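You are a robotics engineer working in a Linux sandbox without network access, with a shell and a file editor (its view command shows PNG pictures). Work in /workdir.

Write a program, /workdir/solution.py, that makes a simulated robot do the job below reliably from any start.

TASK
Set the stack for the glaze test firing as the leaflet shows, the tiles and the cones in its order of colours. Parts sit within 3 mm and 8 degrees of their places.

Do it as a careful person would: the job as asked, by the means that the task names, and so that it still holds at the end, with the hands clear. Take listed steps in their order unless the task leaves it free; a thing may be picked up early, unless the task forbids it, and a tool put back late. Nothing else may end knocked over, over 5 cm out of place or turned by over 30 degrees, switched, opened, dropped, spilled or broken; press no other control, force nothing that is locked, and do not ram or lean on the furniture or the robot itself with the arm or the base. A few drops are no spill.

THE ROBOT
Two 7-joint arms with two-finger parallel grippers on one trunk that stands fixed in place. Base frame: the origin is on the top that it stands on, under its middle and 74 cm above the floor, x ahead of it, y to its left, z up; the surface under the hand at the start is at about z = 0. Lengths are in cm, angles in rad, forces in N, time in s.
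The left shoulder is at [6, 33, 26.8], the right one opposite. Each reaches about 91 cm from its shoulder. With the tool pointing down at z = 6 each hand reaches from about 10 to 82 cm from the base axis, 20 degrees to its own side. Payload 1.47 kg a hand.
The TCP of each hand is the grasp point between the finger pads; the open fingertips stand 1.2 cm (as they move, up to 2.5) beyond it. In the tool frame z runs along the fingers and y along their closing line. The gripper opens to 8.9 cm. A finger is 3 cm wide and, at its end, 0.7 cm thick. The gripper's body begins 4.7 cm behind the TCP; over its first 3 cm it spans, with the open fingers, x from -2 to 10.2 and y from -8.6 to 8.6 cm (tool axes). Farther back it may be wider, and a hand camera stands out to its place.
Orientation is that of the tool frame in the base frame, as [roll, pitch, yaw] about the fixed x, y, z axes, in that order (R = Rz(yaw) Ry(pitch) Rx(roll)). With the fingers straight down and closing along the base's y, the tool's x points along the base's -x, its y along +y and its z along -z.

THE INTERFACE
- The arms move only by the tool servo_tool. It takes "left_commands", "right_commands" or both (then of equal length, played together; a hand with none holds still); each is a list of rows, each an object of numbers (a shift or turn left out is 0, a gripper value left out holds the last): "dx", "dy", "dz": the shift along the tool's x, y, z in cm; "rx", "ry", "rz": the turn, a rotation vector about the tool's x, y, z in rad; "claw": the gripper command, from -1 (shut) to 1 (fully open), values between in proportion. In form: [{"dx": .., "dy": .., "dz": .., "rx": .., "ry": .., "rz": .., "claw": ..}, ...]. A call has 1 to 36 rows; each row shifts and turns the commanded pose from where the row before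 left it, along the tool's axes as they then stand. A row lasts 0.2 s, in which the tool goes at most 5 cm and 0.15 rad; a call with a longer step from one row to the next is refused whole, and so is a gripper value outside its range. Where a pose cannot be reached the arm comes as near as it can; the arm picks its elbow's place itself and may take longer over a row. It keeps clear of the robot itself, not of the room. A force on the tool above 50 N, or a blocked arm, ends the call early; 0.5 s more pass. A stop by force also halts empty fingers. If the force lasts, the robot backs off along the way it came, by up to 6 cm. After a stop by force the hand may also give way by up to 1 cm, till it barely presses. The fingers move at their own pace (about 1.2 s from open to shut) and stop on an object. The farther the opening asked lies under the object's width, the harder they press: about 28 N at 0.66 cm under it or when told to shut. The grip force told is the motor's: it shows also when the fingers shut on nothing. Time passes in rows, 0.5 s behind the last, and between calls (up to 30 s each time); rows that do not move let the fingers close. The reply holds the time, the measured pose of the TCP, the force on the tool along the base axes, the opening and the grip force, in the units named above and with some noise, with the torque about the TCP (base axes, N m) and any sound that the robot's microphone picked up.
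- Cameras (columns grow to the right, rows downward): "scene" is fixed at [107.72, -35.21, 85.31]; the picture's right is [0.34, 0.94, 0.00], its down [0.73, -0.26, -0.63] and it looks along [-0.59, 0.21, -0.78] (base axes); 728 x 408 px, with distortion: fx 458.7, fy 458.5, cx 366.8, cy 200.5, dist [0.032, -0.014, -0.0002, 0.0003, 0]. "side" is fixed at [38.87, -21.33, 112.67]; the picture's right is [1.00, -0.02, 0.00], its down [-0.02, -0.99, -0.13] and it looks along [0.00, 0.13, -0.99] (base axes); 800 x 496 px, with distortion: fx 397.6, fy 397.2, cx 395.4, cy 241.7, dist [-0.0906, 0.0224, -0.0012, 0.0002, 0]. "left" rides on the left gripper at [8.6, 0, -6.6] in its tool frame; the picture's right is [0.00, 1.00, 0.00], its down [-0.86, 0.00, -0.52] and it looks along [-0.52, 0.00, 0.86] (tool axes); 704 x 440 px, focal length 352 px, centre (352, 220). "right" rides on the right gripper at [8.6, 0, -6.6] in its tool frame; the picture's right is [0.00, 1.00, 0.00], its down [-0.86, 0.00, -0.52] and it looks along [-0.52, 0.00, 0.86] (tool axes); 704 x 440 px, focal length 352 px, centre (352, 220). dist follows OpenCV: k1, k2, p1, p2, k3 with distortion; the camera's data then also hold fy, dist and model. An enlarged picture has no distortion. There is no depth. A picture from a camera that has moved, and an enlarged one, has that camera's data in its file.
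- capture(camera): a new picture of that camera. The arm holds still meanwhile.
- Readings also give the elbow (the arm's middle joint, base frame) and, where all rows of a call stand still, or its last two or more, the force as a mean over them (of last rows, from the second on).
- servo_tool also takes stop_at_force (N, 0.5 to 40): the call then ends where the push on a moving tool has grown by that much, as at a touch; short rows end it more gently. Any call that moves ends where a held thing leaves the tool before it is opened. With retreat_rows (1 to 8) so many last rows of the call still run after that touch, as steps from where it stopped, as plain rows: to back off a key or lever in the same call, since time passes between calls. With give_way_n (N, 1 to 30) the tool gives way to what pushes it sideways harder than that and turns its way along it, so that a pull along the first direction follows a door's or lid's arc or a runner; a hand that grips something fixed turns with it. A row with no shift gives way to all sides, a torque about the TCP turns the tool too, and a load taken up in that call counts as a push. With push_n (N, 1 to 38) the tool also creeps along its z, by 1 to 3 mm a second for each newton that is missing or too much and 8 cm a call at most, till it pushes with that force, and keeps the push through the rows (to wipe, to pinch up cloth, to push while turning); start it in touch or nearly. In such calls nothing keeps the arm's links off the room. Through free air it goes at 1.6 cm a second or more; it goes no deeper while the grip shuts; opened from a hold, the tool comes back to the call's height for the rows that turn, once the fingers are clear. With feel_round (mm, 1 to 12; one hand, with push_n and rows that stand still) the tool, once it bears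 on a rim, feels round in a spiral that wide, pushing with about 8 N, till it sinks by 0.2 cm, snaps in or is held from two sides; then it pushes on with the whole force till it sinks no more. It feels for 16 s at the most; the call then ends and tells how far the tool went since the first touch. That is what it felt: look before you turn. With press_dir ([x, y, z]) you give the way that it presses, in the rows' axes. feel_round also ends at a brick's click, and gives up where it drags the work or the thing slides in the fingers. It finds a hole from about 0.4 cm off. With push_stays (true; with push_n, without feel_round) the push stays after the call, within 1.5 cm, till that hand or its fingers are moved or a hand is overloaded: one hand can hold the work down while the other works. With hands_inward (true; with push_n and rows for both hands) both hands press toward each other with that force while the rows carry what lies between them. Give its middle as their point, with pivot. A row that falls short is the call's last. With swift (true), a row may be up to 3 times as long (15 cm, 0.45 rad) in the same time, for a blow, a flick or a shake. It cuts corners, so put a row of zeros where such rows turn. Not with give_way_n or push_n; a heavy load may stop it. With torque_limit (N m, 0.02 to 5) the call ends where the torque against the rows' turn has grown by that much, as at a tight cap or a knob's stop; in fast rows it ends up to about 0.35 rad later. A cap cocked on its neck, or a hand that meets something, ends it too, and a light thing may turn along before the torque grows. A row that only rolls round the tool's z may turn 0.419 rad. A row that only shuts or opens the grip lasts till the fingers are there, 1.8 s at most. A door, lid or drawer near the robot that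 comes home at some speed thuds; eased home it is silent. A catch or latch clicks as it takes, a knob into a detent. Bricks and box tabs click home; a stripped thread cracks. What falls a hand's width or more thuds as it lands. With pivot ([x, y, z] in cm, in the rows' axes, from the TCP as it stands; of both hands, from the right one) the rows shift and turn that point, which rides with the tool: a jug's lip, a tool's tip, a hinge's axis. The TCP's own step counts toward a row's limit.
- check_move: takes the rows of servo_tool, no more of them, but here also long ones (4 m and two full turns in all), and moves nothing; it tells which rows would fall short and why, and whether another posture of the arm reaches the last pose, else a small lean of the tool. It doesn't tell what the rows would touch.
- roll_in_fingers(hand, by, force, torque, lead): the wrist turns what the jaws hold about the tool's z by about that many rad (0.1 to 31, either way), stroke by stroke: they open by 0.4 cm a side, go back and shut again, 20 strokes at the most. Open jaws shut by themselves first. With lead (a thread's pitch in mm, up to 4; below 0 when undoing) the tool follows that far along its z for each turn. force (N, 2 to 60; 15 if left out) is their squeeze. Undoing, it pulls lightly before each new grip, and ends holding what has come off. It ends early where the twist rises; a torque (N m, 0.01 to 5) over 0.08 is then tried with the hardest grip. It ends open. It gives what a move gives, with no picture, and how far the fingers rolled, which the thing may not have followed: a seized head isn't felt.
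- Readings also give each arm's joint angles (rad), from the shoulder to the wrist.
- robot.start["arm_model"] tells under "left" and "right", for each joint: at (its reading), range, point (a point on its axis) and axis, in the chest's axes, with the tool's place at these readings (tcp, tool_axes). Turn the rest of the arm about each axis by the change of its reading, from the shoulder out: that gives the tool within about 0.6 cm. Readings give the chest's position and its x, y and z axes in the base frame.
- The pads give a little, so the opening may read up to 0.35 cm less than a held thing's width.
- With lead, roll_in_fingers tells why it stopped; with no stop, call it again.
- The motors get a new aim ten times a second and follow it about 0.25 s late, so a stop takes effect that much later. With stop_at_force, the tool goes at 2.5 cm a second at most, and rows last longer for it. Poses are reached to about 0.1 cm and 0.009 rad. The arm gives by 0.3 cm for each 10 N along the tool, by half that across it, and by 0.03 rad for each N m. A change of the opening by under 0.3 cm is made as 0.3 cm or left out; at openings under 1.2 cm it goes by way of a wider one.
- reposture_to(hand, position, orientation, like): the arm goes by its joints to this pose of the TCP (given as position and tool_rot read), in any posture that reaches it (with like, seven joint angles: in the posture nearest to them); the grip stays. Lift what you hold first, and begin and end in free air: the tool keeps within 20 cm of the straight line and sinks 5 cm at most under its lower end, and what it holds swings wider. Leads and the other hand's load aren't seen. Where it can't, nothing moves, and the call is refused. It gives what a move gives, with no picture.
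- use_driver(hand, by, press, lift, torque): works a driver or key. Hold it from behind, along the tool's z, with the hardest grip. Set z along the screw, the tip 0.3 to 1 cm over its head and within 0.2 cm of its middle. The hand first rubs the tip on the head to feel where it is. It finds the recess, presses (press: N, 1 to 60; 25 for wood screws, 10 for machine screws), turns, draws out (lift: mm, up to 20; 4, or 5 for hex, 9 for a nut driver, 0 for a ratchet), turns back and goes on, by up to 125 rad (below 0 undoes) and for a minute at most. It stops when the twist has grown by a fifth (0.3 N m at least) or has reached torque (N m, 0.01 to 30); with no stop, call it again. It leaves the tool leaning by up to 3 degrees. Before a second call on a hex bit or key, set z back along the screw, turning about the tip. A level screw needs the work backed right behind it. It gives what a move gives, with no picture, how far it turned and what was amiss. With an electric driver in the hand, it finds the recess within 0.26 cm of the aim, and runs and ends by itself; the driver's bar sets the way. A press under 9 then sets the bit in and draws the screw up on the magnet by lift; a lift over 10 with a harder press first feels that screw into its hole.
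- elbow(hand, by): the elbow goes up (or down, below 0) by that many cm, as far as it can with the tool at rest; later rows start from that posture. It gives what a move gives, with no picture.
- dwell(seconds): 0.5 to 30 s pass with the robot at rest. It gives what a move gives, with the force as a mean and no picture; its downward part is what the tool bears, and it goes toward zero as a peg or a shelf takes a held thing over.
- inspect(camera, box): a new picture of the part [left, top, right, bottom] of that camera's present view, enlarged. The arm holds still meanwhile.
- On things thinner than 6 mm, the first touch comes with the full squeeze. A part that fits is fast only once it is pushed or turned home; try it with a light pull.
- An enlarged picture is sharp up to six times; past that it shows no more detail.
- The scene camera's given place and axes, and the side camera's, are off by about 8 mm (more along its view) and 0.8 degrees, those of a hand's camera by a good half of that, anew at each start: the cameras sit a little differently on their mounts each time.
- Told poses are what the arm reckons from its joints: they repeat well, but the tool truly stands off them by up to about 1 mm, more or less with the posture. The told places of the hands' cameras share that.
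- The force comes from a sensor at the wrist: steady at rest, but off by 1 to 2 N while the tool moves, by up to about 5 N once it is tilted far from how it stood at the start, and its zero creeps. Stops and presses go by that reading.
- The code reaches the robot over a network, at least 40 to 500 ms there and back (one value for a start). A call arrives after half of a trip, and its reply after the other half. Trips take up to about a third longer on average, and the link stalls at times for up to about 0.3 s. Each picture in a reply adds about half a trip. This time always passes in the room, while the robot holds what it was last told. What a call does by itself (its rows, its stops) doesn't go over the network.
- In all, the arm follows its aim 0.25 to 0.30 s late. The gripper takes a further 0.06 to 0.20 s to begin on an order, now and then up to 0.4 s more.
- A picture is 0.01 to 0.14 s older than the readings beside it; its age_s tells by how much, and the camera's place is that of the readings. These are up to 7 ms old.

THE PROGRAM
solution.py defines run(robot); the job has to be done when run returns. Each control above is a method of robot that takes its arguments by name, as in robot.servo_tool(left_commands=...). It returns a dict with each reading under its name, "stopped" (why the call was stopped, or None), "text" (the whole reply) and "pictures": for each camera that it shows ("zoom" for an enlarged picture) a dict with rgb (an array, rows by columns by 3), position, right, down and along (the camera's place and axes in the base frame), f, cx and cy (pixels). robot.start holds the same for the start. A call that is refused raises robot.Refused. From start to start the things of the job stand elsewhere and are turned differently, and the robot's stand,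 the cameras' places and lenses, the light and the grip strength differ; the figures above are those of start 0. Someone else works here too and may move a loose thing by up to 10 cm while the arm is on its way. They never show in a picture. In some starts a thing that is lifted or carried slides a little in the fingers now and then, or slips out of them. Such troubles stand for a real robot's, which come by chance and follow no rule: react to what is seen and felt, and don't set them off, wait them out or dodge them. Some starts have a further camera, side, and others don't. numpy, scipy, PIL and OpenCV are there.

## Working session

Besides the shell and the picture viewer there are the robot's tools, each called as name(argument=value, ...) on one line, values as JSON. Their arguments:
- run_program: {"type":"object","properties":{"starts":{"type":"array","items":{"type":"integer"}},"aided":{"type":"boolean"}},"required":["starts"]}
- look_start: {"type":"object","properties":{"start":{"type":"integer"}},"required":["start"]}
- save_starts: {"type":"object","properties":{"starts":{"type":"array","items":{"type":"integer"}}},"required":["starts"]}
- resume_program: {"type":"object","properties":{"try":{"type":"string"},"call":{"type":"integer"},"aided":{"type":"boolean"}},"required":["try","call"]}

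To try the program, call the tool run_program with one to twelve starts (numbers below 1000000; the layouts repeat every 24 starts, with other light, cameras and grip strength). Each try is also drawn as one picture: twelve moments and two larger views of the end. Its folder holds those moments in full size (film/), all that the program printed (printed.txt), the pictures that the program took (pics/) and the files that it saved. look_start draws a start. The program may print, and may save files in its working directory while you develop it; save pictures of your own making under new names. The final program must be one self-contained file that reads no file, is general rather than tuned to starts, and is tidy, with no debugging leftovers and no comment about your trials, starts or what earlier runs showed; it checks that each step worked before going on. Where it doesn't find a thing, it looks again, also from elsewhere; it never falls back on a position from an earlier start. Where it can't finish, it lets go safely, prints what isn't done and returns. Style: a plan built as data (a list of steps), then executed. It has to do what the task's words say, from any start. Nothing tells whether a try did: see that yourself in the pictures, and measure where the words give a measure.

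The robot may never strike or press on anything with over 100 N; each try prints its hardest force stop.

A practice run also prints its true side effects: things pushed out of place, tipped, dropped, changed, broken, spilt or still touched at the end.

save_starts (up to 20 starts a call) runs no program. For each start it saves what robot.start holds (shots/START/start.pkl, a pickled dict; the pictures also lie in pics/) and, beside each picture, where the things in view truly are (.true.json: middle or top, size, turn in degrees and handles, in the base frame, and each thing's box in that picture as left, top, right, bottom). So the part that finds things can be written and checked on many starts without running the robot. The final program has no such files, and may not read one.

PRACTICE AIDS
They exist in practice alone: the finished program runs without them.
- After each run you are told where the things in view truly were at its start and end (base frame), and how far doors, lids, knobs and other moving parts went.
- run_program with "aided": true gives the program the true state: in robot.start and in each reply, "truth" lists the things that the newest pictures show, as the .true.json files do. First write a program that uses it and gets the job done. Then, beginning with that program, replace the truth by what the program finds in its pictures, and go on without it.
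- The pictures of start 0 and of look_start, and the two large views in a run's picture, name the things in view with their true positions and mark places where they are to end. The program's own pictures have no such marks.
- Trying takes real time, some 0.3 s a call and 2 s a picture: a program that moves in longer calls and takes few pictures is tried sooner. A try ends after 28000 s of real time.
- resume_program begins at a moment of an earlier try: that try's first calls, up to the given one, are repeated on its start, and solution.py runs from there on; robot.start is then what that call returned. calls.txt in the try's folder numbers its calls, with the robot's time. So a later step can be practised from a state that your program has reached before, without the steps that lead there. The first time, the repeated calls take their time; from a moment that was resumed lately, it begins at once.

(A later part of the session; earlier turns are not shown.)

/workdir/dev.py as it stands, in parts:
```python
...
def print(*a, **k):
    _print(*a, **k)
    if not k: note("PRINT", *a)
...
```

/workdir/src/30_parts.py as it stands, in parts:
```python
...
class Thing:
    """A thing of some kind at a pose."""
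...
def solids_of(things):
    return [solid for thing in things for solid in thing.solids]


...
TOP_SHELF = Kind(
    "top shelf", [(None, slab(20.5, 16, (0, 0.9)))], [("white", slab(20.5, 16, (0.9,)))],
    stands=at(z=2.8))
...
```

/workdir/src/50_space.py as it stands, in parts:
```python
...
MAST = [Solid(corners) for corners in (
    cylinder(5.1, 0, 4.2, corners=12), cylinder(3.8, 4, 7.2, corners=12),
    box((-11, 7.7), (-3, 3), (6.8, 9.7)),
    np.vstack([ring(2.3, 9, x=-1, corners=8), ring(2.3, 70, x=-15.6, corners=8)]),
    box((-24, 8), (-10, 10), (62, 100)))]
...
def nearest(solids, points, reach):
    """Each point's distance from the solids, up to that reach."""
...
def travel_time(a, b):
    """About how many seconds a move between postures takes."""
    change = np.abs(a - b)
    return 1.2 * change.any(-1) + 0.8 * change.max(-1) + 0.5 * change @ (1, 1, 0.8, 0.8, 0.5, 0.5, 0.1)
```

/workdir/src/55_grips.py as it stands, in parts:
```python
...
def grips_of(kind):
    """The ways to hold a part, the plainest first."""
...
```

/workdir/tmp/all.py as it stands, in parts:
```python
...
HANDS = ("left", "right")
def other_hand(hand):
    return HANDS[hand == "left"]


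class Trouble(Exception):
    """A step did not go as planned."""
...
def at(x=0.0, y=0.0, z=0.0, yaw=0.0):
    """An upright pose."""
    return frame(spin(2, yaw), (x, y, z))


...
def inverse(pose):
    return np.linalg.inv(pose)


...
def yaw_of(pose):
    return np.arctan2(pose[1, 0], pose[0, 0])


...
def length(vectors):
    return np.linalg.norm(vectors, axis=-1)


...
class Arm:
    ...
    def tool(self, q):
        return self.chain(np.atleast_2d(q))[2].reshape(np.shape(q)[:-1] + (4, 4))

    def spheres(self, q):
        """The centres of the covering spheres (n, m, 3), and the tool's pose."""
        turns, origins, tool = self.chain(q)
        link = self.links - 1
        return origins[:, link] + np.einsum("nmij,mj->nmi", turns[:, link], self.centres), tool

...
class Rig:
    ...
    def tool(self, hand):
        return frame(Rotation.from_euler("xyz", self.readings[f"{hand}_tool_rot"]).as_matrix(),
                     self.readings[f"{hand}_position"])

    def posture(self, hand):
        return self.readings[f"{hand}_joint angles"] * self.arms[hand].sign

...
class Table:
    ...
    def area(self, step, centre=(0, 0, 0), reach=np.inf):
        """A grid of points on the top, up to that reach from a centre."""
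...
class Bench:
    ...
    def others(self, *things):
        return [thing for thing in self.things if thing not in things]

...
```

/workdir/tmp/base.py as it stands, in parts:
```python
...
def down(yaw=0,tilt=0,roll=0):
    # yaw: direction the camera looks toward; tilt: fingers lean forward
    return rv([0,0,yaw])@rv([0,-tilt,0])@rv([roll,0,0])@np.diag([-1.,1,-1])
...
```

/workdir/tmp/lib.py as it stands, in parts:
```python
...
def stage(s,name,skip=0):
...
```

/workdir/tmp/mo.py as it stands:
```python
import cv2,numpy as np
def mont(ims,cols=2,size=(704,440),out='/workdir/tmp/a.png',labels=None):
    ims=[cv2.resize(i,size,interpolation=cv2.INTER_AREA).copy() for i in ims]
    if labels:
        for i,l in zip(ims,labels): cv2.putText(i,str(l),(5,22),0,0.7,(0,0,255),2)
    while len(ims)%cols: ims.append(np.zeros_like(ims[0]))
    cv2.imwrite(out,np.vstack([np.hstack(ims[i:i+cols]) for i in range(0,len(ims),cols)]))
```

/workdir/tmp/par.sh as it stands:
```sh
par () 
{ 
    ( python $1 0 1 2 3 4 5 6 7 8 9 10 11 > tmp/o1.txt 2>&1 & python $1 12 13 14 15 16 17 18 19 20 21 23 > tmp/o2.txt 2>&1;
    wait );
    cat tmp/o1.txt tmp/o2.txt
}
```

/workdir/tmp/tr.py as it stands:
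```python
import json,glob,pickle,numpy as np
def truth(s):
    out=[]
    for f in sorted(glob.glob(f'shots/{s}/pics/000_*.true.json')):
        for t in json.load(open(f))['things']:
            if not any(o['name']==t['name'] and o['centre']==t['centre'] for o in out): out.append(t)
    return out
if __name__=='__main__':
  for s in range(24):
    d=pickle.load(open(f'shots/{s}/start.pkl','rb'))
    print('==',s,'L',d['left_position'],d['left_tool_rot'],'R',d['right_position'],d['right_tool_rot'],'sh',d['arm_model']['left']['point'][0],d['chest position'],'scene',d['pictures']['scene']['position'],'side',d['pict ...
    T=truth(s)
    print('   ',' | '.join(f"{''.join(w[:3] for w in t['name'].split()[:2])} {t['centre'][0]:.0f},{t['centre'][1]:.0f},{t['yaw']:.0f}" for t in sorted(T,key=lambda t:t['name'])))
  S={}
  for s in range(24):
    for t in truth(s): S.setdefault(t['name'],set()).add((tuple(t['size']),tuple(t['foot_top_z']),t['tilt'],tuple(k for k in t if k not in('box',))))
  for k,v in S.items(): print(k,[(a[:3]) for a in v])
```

```bash
cd /workdir && cat > src/75_planner.py <<'EOF'
# ---------------------------------------------------------------------- planning a transfer

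# A station that a hand goes to, and the postures that lead there.
Leg = namedtuple("Leg", "hand station route")
# A hand, the stations at which it takes a thing and sets it down, and the cost of that.
Option = namedtuple("Option", "cost hand source target")
Transfer = namedtuple("Transfer", "leg goal")


class Planner:
    """Plans how a thing gets to a pose while the other things stay where they are."""

    def __init__(self, bench, thing, things=None):
        self.bench, self.rig, self.thing, self.kind = bench, bench.rig, thing, thing.kind
        self.things = bench.others(thing) if things is None else things
        self.grips, self.known = grips_of(thing.kind), {}

    def space(self, hand, width, load=None, also=()):
        return self.bench.space(hand, width, load, [*self.things, *also], alone=True)

    def stations(self, pose, hand, grip):
        key = pose.tobytes(), hand, grip.tool.tobytes(), grip.askew
        if key not in self.known:
            self.known[key] = stations(self.kind, pose, grip, functools.partial(self.space, hand))
        return self.known[key]

    def empty_leg(self, hand, station, pose):
        """The way of an empty hand to a station at the thing, or None."""
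        space = self.space(hand, station.opening, None, [Thing(self.kind, pose)])
        route = space.route(self.rig.posture(hand), station.empty_posture, self.bench.random)
        return route and Leg(hand, station, route)

    def loaded_leg(self, hand, station, begin):
        """The way of a hand that holds the thing from a posture to a station, or None."""
        space = self.space(hand, station.grip.width, Thing(self.kind, inverse(station.grip.tool)))
        route = space.route(begin, station.loaded_posture, self.bench.random)
        return route and Leg(hand, station, route)

    def options(self, start, goal, onward=False):
        """The cheapest pairs of stations at which one arm can take the thing and set it down."""
        options = []
        for grip, hand in itertools.product(self.grips, HANDS):
            if len(options) > 12 and grip.cost + 12 > min(option.cost for option in options):
                break
            ends = (start, hand, grip), (goal, hand, grip._replace(askew=0))
            if not all(self.stations(*end) for end in (ends[::-1] if onward else ends)):
                continue
            sources, targets = (self.stations(*end) for end in ends)
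            starts, stops = (np.array([s.loaded_posture for s in group]) for group in (sources, targets))
            reach = travel_time(np.array([s.empty_posture for s in sources]), self.rig.posture(hand))
            costs = (travel_time(starts[:, None], stops) + np.c_[0.6 * reach + [s.cost for s in sources]]
                     + [t.cost for t in targets])
            for _ in range(5):
                i, j = np.unravel_index(costs.argmin(), costs.shape)
                if costs[i, j] < np.inf:
                    options.append(Option(costs[i, j], hand, sources[i], targets[j]))
                costs[np.ix_(length(starts - starts[i]) < 1.5, length(stops - stops[j]) < 1.5)] = np.inf
        return sorted(options, key=lambda option: option.cost)

    def routed(self, options, start):
        """The leg to the source of the first option for which there are clear routes, or None."""
        for _, hand, source, target in options[:14]:
            leg = self.loaded_leg(hand, target, source.loaded_posture) and self.empty_leg(hand, source, start)
            if leg:
                return leg
        return None

    def direct(self, goal):
        leg = self.routed(self.options(self.thing.pose, goal), self.thing.pose)
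        return leg and Transfer(leg, goal)

    def pickup(self, goal):
        """A transfer that only gets the thing into a hand, or None."""
        sources = [(hand, station) for grip, hand in itertools.product(self.grips, HANDS)
                   for station in unlike(self.stations(self.thing.pose, hand, grip), 2)]
        for hand, station in sorted(sources, key=lambda source: source[1].cost)[:14]:
            leg = self.empty_leg(hand, station, self.thing.pose)
            if leg:
                return Transfer(leg, goal)
        return None

    def parking_places(self, keep_off):
        """Poses at which the thing can stand on the table for a while, away from some points."""
        places = self.bench.table.area(3)[3:-3, 3:-3].reshape(-1, 3)
        room = nearest(MAST + solids_of(self.things), places + (0, 0, 1), 20) - self.kind.radius
        for point in keep_off:
            room = np.minimum(room, length((places - point)[:, :2]) - 20)
        reach = np.array([length((places - arm.shoulder)[:, :2]) for arm in self.rig.arms.values()])
        costs = (np.abs(reach.min(0) - 40) + 0.3 * reach.max(0) + 5 * (9 - room).clip(0)
                 + 0.2 * length(places - keep_off[-1]))
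        costs[(room < 2) | (reach.min(0) < 20)] = np.inf
        poses = []
        while len(poses) < 16 and costs.min() < np.inf:
            best = places[costs.argmin()]
            poses += [at(*best, self.bench.random.uniform(-np.pi, np.pi)) for _ in range(2)]
            costs[length(places - best) < 8] = np.inf
        return poses

    def parking(self, keep_off, goal=None):
        """A transfer to a place on the table; with a goal, to one from where another leads there."""
        pairs = []
        for place in self.parking_places(keep_off):
            first = self.options(self.thing.pose, place)
            second = first and (goal is None or self.options(place, goal, True))
            if second:
                pairs.append((first[0].cost + (goal is not None and second[0].cost), place, first, second))
            if len(pairs) > 3:
                break
        for _, place, first, second in sorted(pairs, key=lambda pair: pair[0]):
            leg = (goal is None or self.routed(second, place)) and self.routed(first, self.thing.pose)
            if leg:
                return Transfer(leg, place)
        return None

    def transfer(self, goal):
        """The next transfer on the thing's way to the goal, or None."""
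        if self.kind is TOP_SHELF:
            return self.direct(goal) or self.pickup(goal)
        return self.direct(goal) or self.parking([goal[:3, 3]], goal)

    def delivery(self, hand, grip, goal):
        """The leg on which a hand that holds the thing with that grip brings it to the goal."""
        now = self.rig.posture(hand)
        targets = sorted(self.stations(goal, hand, grip),
                         key=lambda station: station.cost + travel_time(station.loaded_posture, now))
        legs = (self.loaded_leg(hand, station, now) for station in unlike(targets, 6))
        return next(filter(None, legs), None)

    def handover(self, giver, grip, goal):
        """A pose in the air, the giver's leg to it, and the station at which the other hand takes over."""
        taker, random = other_hand(giver), self.bench.random
        level = [other for other in self.grips if not other.wedge]
        useful = [other for other in level if self.stations(goal, taker, other)]
        meetings, now = [], self.rig.posture(giver)
        for _ in range(250):
            pose = at(*random.uniform((25, -20, 18, -np.pi), (60, 20, 36, np.pi)))
            given = unlike(self.stations(pose, giver, grip), 4)
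            for n in random.permutation(len(useful or level))[:4 if given else 0]:
                other = (useful or level)[n]
                for a, b in itertools.product(given, unlike(self.stations(pose, taker, other), 4)):
                    onward = min((target.cost + travel_time(target.loaded_posture, b.loaded_posture)
                                  for target in self.stations(goal, taker, other)), default=0)
                    apart = self.apart({giver: a, taker: b})
                    if apart > 2.5:
                        cost = a.cost + b.cost + travel_time(a.loaded_posture, now) + onward
                        meetings.append((cost + (6 - apart).clip(0), pose, a, b))
            if len(meetings) > 60:
                break
        for _, pose, a, b in sorted(meetings, key=lambda meeting: meeting[0])[:20]:
            targets = sorted(self.stations(goal, taker, b.grip), key=lambda target: target.cost
                             + travel_time(target.loaded_posture, b.loaded_posture))
            onward = not useful or any(self.loaded_leg(taker, t, b.loaded_posture) for t in unlike(targets, 2))
            leg = onward and self.loaded_leg(giver, a, now)
            if leg:
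                return pose, leg, b
        raise Trouble("the hands find no place to meet")

    def apart(self, stations):
        """The least room between the arms while they come to and leave their stations."""
        (a, a_radii), (b, b_radii) = (
            (arm.spheres(np.array([stations[hand].posture, stations[hand].empty_posture]))[0].reshape(-1, 3),
             np.tile(arm.radii, 2)) for hand, arm in self.rig.arms.items())
        return (length(a[:, None] - b) - a_radii[:, None] - b_radii).min()


def unlike(stations, count):
    """The first so many stations whose postures differ well from each other."""
    kept = []
    for station in stations:
        if len(kept) < count and all(length(station.posture - other.posture) > 1 for other in kept):
            kept.append(station)
    return kept


EOF
cat > tmp/t28.py <<'EOF'
from lib import *
# top shelf planning incl. handover
def setq(b,h,q): b.rig.readings[h+'_joint angles']=q*b.rig.arms[h].sign
for s in map(int,sys.argv[1:]):
    b,th,goal,done=stage(s,'top shelf');t0=time.time();out=[]
    P=Planner(b,th); tr=P.transfer(goal)
    if not tr: print(s,'NONE');continue
    hand,grip=tr.leg.hand,tr.leg.station.grip
    setq(b,hand,tr.leg.station.loaded_posture); out.append(f'{hand[0]} w{np.degrees(grip.wedge):.0f} c{tr.leg.station.cost:.0f} {time.time()-t0:.0f}s')
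    for _ in range(4):
        leg=P.delivery(hand,grip,goal)
        if leg: out.append(f'put c{leg.station.cost:.0f} n{len(leg.route)}');break
        try: pose,leg,st=P.handover(hand,grip,goal)
        except Trouble as e: out.append(str(e));break
        setq(b,hand,leg.station.empty_posture); hand=other_hand(hand); grip=st.grip; setq(b,hand,st.loaded_posture)
        out.append(f'HO {pose[:3,3].round()} c{leg.station.cost:.0f}+{st.cost:.0f} n{len(leg.route)} {time.time()-t0:.0f}s')
    print(s,*out,round(time.time()-t0),flush=True)
EOF
. tmp/par.sh; time par tmp/t28.py
```

```text
0 r w41 c12 4s put c1 n4 5
1 l w41 c15 4s put c8 n2 4
2 r w41 c8 3s the hands find no place to meet 17
3 r w41 c6 4s HO [26.  9. 21.] c4+3 n1 5s put c6 n1 5
4 r w41 c12 4s put c6 n2 4
5 r w41 c9 3s put c8 n1 3
6 l w41 c15 4s put c8 n2 4
7 r w41 c7 8s HO [51.  6. 21.] c1+12 n2 10s put c7 n4 11
8 r w48 c22 4s put c7 n4 4
9 l w41 c21 2s put c11 n2 2
10 r w41 c14 4s put c5 n4 5
11 r w41 c10 3s put c9 n2 4
12 r w41 c11 4s put c12 n1 4
13 r w41 c12 1s HO [ 54. -20.  33.] c6+6 n2 7s HO [ 55. -14.  32.] c9+3 n3 9s put c5 n1 9
14 l w41 c9 2s the hands find no place to meet 12
15 r w41 c8 3s HO [ 40. -13.  32.] c1+7 n1 5s put c8 n4 5
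16 l w48 c18 2s put c11 n2 2
17 r w41 c6 4s HO [34. 11. 32.] c1+8 n1 6s put c6 n2 6
18 r w48 c16 2s HO [ 46. -12.  29.] c8+8 n2 4s put c9 n4 4
19 r w41 c11 2s HO [ 32. -19.  36.] c1+13 n4 11s put c12 n4 11
20 l w41 c12 5s put c4 n2 5
21 r w48 c12 3s HO [36. -9. 34.] c4+1 n3 4s HO [ 45. -18.  28.] c2+3 n1 5s put c5 n1 5
23 r w41 c13 3s HO [41. -5. 22.] c6+9 n2 6s the hands find no place to meet 18
real	1m24.470s
user	2m40.714s
sys	0m0.539s
```

```bash
cd /workdir && cat > tmp/t29.py <<'EOF'
from lib import *
def setq(b,h,q): b.rig.readings[h+'_joint angles']=q*b.rig.arms[h].sign
for s in map(int,sys.argv[1:]):
    b,th,goal,done=stage(s,'top shelf');t0=time.time();out=[]
    P=Planner(b,th); tr=P.transfer(goal)
    hand,grip=tr.leg.hand,tr.leg.station.grip
    print(s,'src',th.pose[:3,3],np.degrees(yaw_of(th.pose)),'goal',goal[:3,3],np.degrees(yaw_of(goal)),hand,tr.leg.station.loaded_posture,grip.tool[:3,3],grip.tool[2,1])
    setq(b,hand,tr.leg.station.loaded_posture)
    for h in HANDS:
        print(h,[(n,round(P.stations(goal,h,g)[0].cost), g.tool[2,1].round()) for n,g in enumerate(P.grips) if not g.wedge and P.stations(goal,h,g)])
    ok=0;n=0
    for _ in range(40):
        pose=at(*b.random.uniform((25, -20, 18, -np.pi), (60, 20, 36, np.pi)))
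        for a in unlike(P.stations(pose,hand,grip),4):
            n+=1; l=P.loaded_leg(hand,a,b.rig.posture(hand))
            if n<12: print(pose[:3,3].round(),a.loaded_posture,bool(l))
            ok+=bool(l)
        if n>15: break
    print(ok,n)
EOF
python tmp/t29.py 2 14 23
```

```text
2 src [ 36.982 -27.359   2.8  ] 85.5428063093699 goal [26.932  2.191  9.4  ] -5.777777245624546 right [ 0.946 -1.526 -1.841  2.362 -0.105  1.321 -0.229] [-10.032  -0.      0.45 ] -1.0
left [(37, 9, 1.0), (39, 9, -1.0), (41, 15, 1.0), (43, 15, -1.0), (81, 28, 1.0), (92, 13, 1.0), (94, 11, -1.0), (116, 16, 1.0), (118, 13, -1.0)]
right [(13, 14, 1.0), (15, 14, -1.0), (33, 8, 1.0), (57, 9, 1.0), (61, 9, 1.0), (63, 9, -1.0), (93, 11, 1.0), (95, 11, -1.0)]
[ 40. -13.  32.] [-1.935  0.852  1.819  2.323  0.766  1.355 -0.328] True
[ 40. -13.  32.] [ 1.206 -0.852 -1.323  2.323  0.766  1.355 -0.328] True
[ 40. -13.  32.] [ 1.438  0.211 -1.949  2.235  1.309  2.206 -0.738] True
[ 40. -13.  32.] [-1.703 -0.211  1.192  2.235  1.309  2.206 -0.738] True
[41. 14. 31.] [-0.736  1.024  1.392  1.948 -2.185 -0.647  2.557] False
[41. 14. 31.] [ 2.405 -1.024 -1.75   1.948 -2.185 -0.647  2.557] True
[41. 14. 31.] [-1.298 -1.045  1.296  2.405  2.432  2.199 -0.268] True
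[41. 14. 31.] [ 1.844  1.045 -1.845  2.405  2.432  2.199 -0.268] True
[ 57. -10.  26.] [ 1.132  0.56  -0.076  1.586 -1.301  1.899 -2.532] False
[ 57. -10.  26.] [ 0.359  0.845  1.068  1.588 -1.879  2.423 -2.541] False
[ 57. -10.  26.] [-1.498 -0.696  2.355  1.613 -0.999  1.618 -2.635] False
11 16
14 src [88.944  7.84   2.8  ] -5.143709338611306 goal [57.741 -7.748  9.4  ] -77.5834463031148 left [-1.118  1.586  1.201  1.605 -0.528 -0.68   0.61 ] [-10.032  -0.      0.45 ] -1.0
left [(5, 7, 1.0), (7, 7, -1.0), (9, 6, 1.0), (11, 6, -1.0), (13, 13, 1.0), (15, 14, -1.0), (29, 13, 1.0), (31, 13, -1.0), (37, 7, 1.0), (39, 7, -1.0), (41, 23, 1.0), (69, 14, 1.0), (73, 19, 1.0), (75, 17, -1.0), (101, 17, 1.0)]
right [(1, 6, 1.0), (3, 7, -1.0), (5, 5, 1.0), (7, 4, -1.0), (9, 6, 1.0), (11, 6, -1.0), (13, 7, 1.0), (15, 6, -1.0), (17, 5, 1.0), (19, 5, -1.0), (21, 7, 1.0), (23, 7, -1.0), (28, 3, 1.0), (29, 6, 1.0), (30, 3, -1.0), (31, 6, -1.0), (33, 4, 1.0), (37, 7, 1.0), (39, 7, -1.0), (41, 9, 1.0), (43, 9, -1.0), (53, 8, 1.0), (55, 8, -1.0), (57, 5, 1.0), (61, 5, 1.0), (63, 5, -1.0), (68, 5, 1.0), (69, 8, 1.0), (70, 6, -1.0), (73, 9, 1.0), (74, 5, -1.0), (75, 8, -1.0), (93, 7, 1.0), (95, 7, -1.0), (101, 12, 1.0), (106, 7, -1.0)]
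[ 40. -13.  32.] [ 0.162 -0.501 -0.552  2.588 -2.039  1.313 -2.56 ] False
[ 40. -13.  32.] [-2.596  0.694  2.294  2.613 -2.151  1.545 -2.674] False
[ 40. -13.  32.] [ 0.721 -0.861 -0.965  2.632 -2.251  1.702 -2.772] False
[ 40. -13.  32.] [-0.109  0.107 -0.212  2.414  1.203 -1.294  1.005] True
[42. -9. 30.] [-0.235  0.665  0.024  1.318 -1.336  2.087 -2.662] False
[42. -9. 30.] [-0.766  0.861  0.938  1.323 -1.885  2.479 -2.678] False
[42. -9. 30.] [ 2.375 -0.861 -2.203  1.323 -1.885  2.479 -2.678] False
[42. -9. 30.] [-0.846  1.814  2.011  1.343  2.115  2.601  2.397] False
[25.  7. 24.] [-0.114  0.702 -0.32   1.404 -0.681  2.414 -2.34 ] False
[ 44. -18.  20.] [-0.9    0.789  0.778  1.643 -1.84   2.071 -2.457] False
[ 44. -18.  20.] [-0.078  0.663 -0.348  1.642 -1.307  1.557 -2.456] False
1 17
23 src [ 60.662 -35.334   2.8  ] 137.0170340243085 goal [ 37.288 -21.008   9.4  ] -45.51633121051891 right [ 0.616  0.932 -1.278  2.56   2.158  2.307 -1.004] [7.    7.782 0.45 ] -1.0
left []
right [(7, 23, -1.0), (17, 10, 1.0), (19, 10, -1.0), (57, 12, 1.0)]
[ 40. -13.  32.] [ 1.824 -0.855 -0.245  2.868 -1.757  1.61  -2.692] False
[ 40. -13.  32.] [-0.981  0.962  2.66   2.882 -1.869  1.873 -2.749] False
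[ 40. -13.  32.] [-2.651  1.139 -2.477  2.875 -1.32   0.56  -2.723] False
[ 40. -13.  32.] [ 2.46  -1.144 -0.675  2.905 -2.035  2.153 -2.855] False
[48.  4. 27.] [-0.549  1.077  1.165  1.346  0.533  1.797 -0.242] True
[48.  4. 27.] [-0.096  0.757  0.311  1.285  1.043  2.126 -0.521] True
[48.  4. 27.] [ 0.653  0.989 -1.035  1.261  1.846  2.706 -0.602] True
[48.  4. 27.] [ 2.559 -1.153 -1.874  1.355  0.446  1.759 -0.184] True
[ 31. -12.  24.] [-0.965 -0.301  0.418  2.641  0.964  2.182 -1.043] True
[ 31. -12.  24.] [ 0.007 -0.326 -0.51   2.671  0.905  1.962 -0.889] True
[ 31. -12.  24.] [-2.393  0.853  1.947  2.735  0.658  1.528 -0.518] True
11 16
```

```bash
cd /workdir && python - <<'EOF'
s=open('src/75_planner.py').read()
a=s.index('    def delivery(self'); b=s.index('    def apart(self')
s=s[:a]+'''    def targets(self, hand, grip, goal, begin):
        """The stations at the goal, each with its cost from a posture, the cheapest first."""
        return sorted(((station.cost + 2 * travel_time(station.loaded_posture, begin), station)
                       for station in self.stations(goal, hand, grip)), key=lambda pair: pair[0])

    def delivery(self, hand, grip, goal, begin, tries=6):
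        """The leg on which a hand that holds the thing brings it to the goal, or None."""
        targets = unlike([station for _, station in self.targets(hand, grip, goal, begin)], tries)
        return next(filter(None, (self.loaded_leg(hand, station, begin) for station in targets)), None)

    def meetings(self, giver, grip, grips, goal):
        """Poses in the air with a station for either hand, as (cost, pose, given, taken)."""
        taker, random = other_hand(giver), self.bench.random
        for _ in range(120):
            pose = at(*random.uniform((22, -30, 18, -np.pi), (65, 30, 38, np.pi)))
            given = self.targets(giver, grip, pose, self.rig.posture(giver))[:12:4]
            for n in random.permutation(len(grips))[:5 if given else 0]:
                pairs = [(cost + b.cost, a, b) for b in unlike(self.stations(pose, taker, grips[n]), 5)
                         for cost, a in given if self.apart({giver: a, taker: b}) > 3]
                if pairs:
                    yield min(((cost + sum(c for c, _ in self.targets(taker, b.grip, goal, b.loaded_posture)[:1]),
                                pose, a, b) for cost, a, b in pairs), key=lambda meeting: meeting[0])

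    def handover(self, giver, grip, goal):
        """A pose in the air, the giver's leg to it, and the station at which the other hand takes over.

        If no grip that suits the goal can be had, any other one is a step on the way.
        """
        taker = other_hand(giver)
        level = [other for other in self.grips if not other.wedge]
        useful = [other for other in level if self.stations(goal, taker, other)]
        for grips in filter(None, (useful, useful, level, level)):
            meetings = itertools.islice(self.meetings(giver, grip, grips, goal), 40)
            for _, pose, given, taken in sorted(meetings, key=lambda meeting: meeting[0])[:8]:
                leg = self.loaded_leg(giver, given, self.rig.posture(giver))
                if leg and (grips is level or self.delivery(taker, taken.grip, goal, taken.loaded_posture, 2)):
                    return pose, leg, taken
        raise Trouble("the hands find no place to meet")

'''+s[b:]
open('src/75_planner.py','w').write(s)
EOF
sed -i 's/P.delivery(hand,grip,goal)/P.delivery(hand,grip,goal,b.rig.posture(hand))/' tmp/t28.py
. tmp/par.sh; time par tmp/t28.py | grep -v "s put c[0-9]* n[0-9] [0-9]*$" ; cat tmp/o1.txt tmp/o2.txt | grep HO
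```

```text
2 r w41 c8 3s HO [ 61. -19.  36.] c1+5 n1 13s put c9 n3 13
3 r w41 c6 5s HO [ 62. -21.  30.] c1+5 n1 11s put c6 n2 11
7 r w41 c7 9s HO [ 62. -17.  28.] c1+6 n2 20s put c7 n4 20
13 r w41 c12 2s HO [ 39. -18.  20.] c6+9 n1 7s put c13 n2 7
14 l w41 c9 2s HO [ 54. -27.  23.] c3+5 n2 7s put c5 n1 7
15 r w41 c8 3s HO [65. 22. 30.] c3+3 n2 8s put c6 n2 8
17 r w41 c6 4s HO [ 23. -16.  35.] c2+5 n1 9s put c6 n1 9
18 r w48 c16 2s HO [63. 14. 23.] c8+7 n1 9s put c10 n1 9
19 r w41 c11 3s HO [ 46. -23.  31.] c1+5 n2 10s put c10 n4 10
21 r w48 c12 4s HO [60.  0. 26.] c3+1 n4 11s HO [ 36. -20.  30.] c4+1 n3 19s put c4 n1 19
23 r w41 c13 3s HO [42. -8. 23.] c6+7 n1 10s HO [ 62. -18.  29.] c3+3 n1 15s put c10 n2 15
real	1m38.809s
user	3m7.293s
sys	0m0.598s
```

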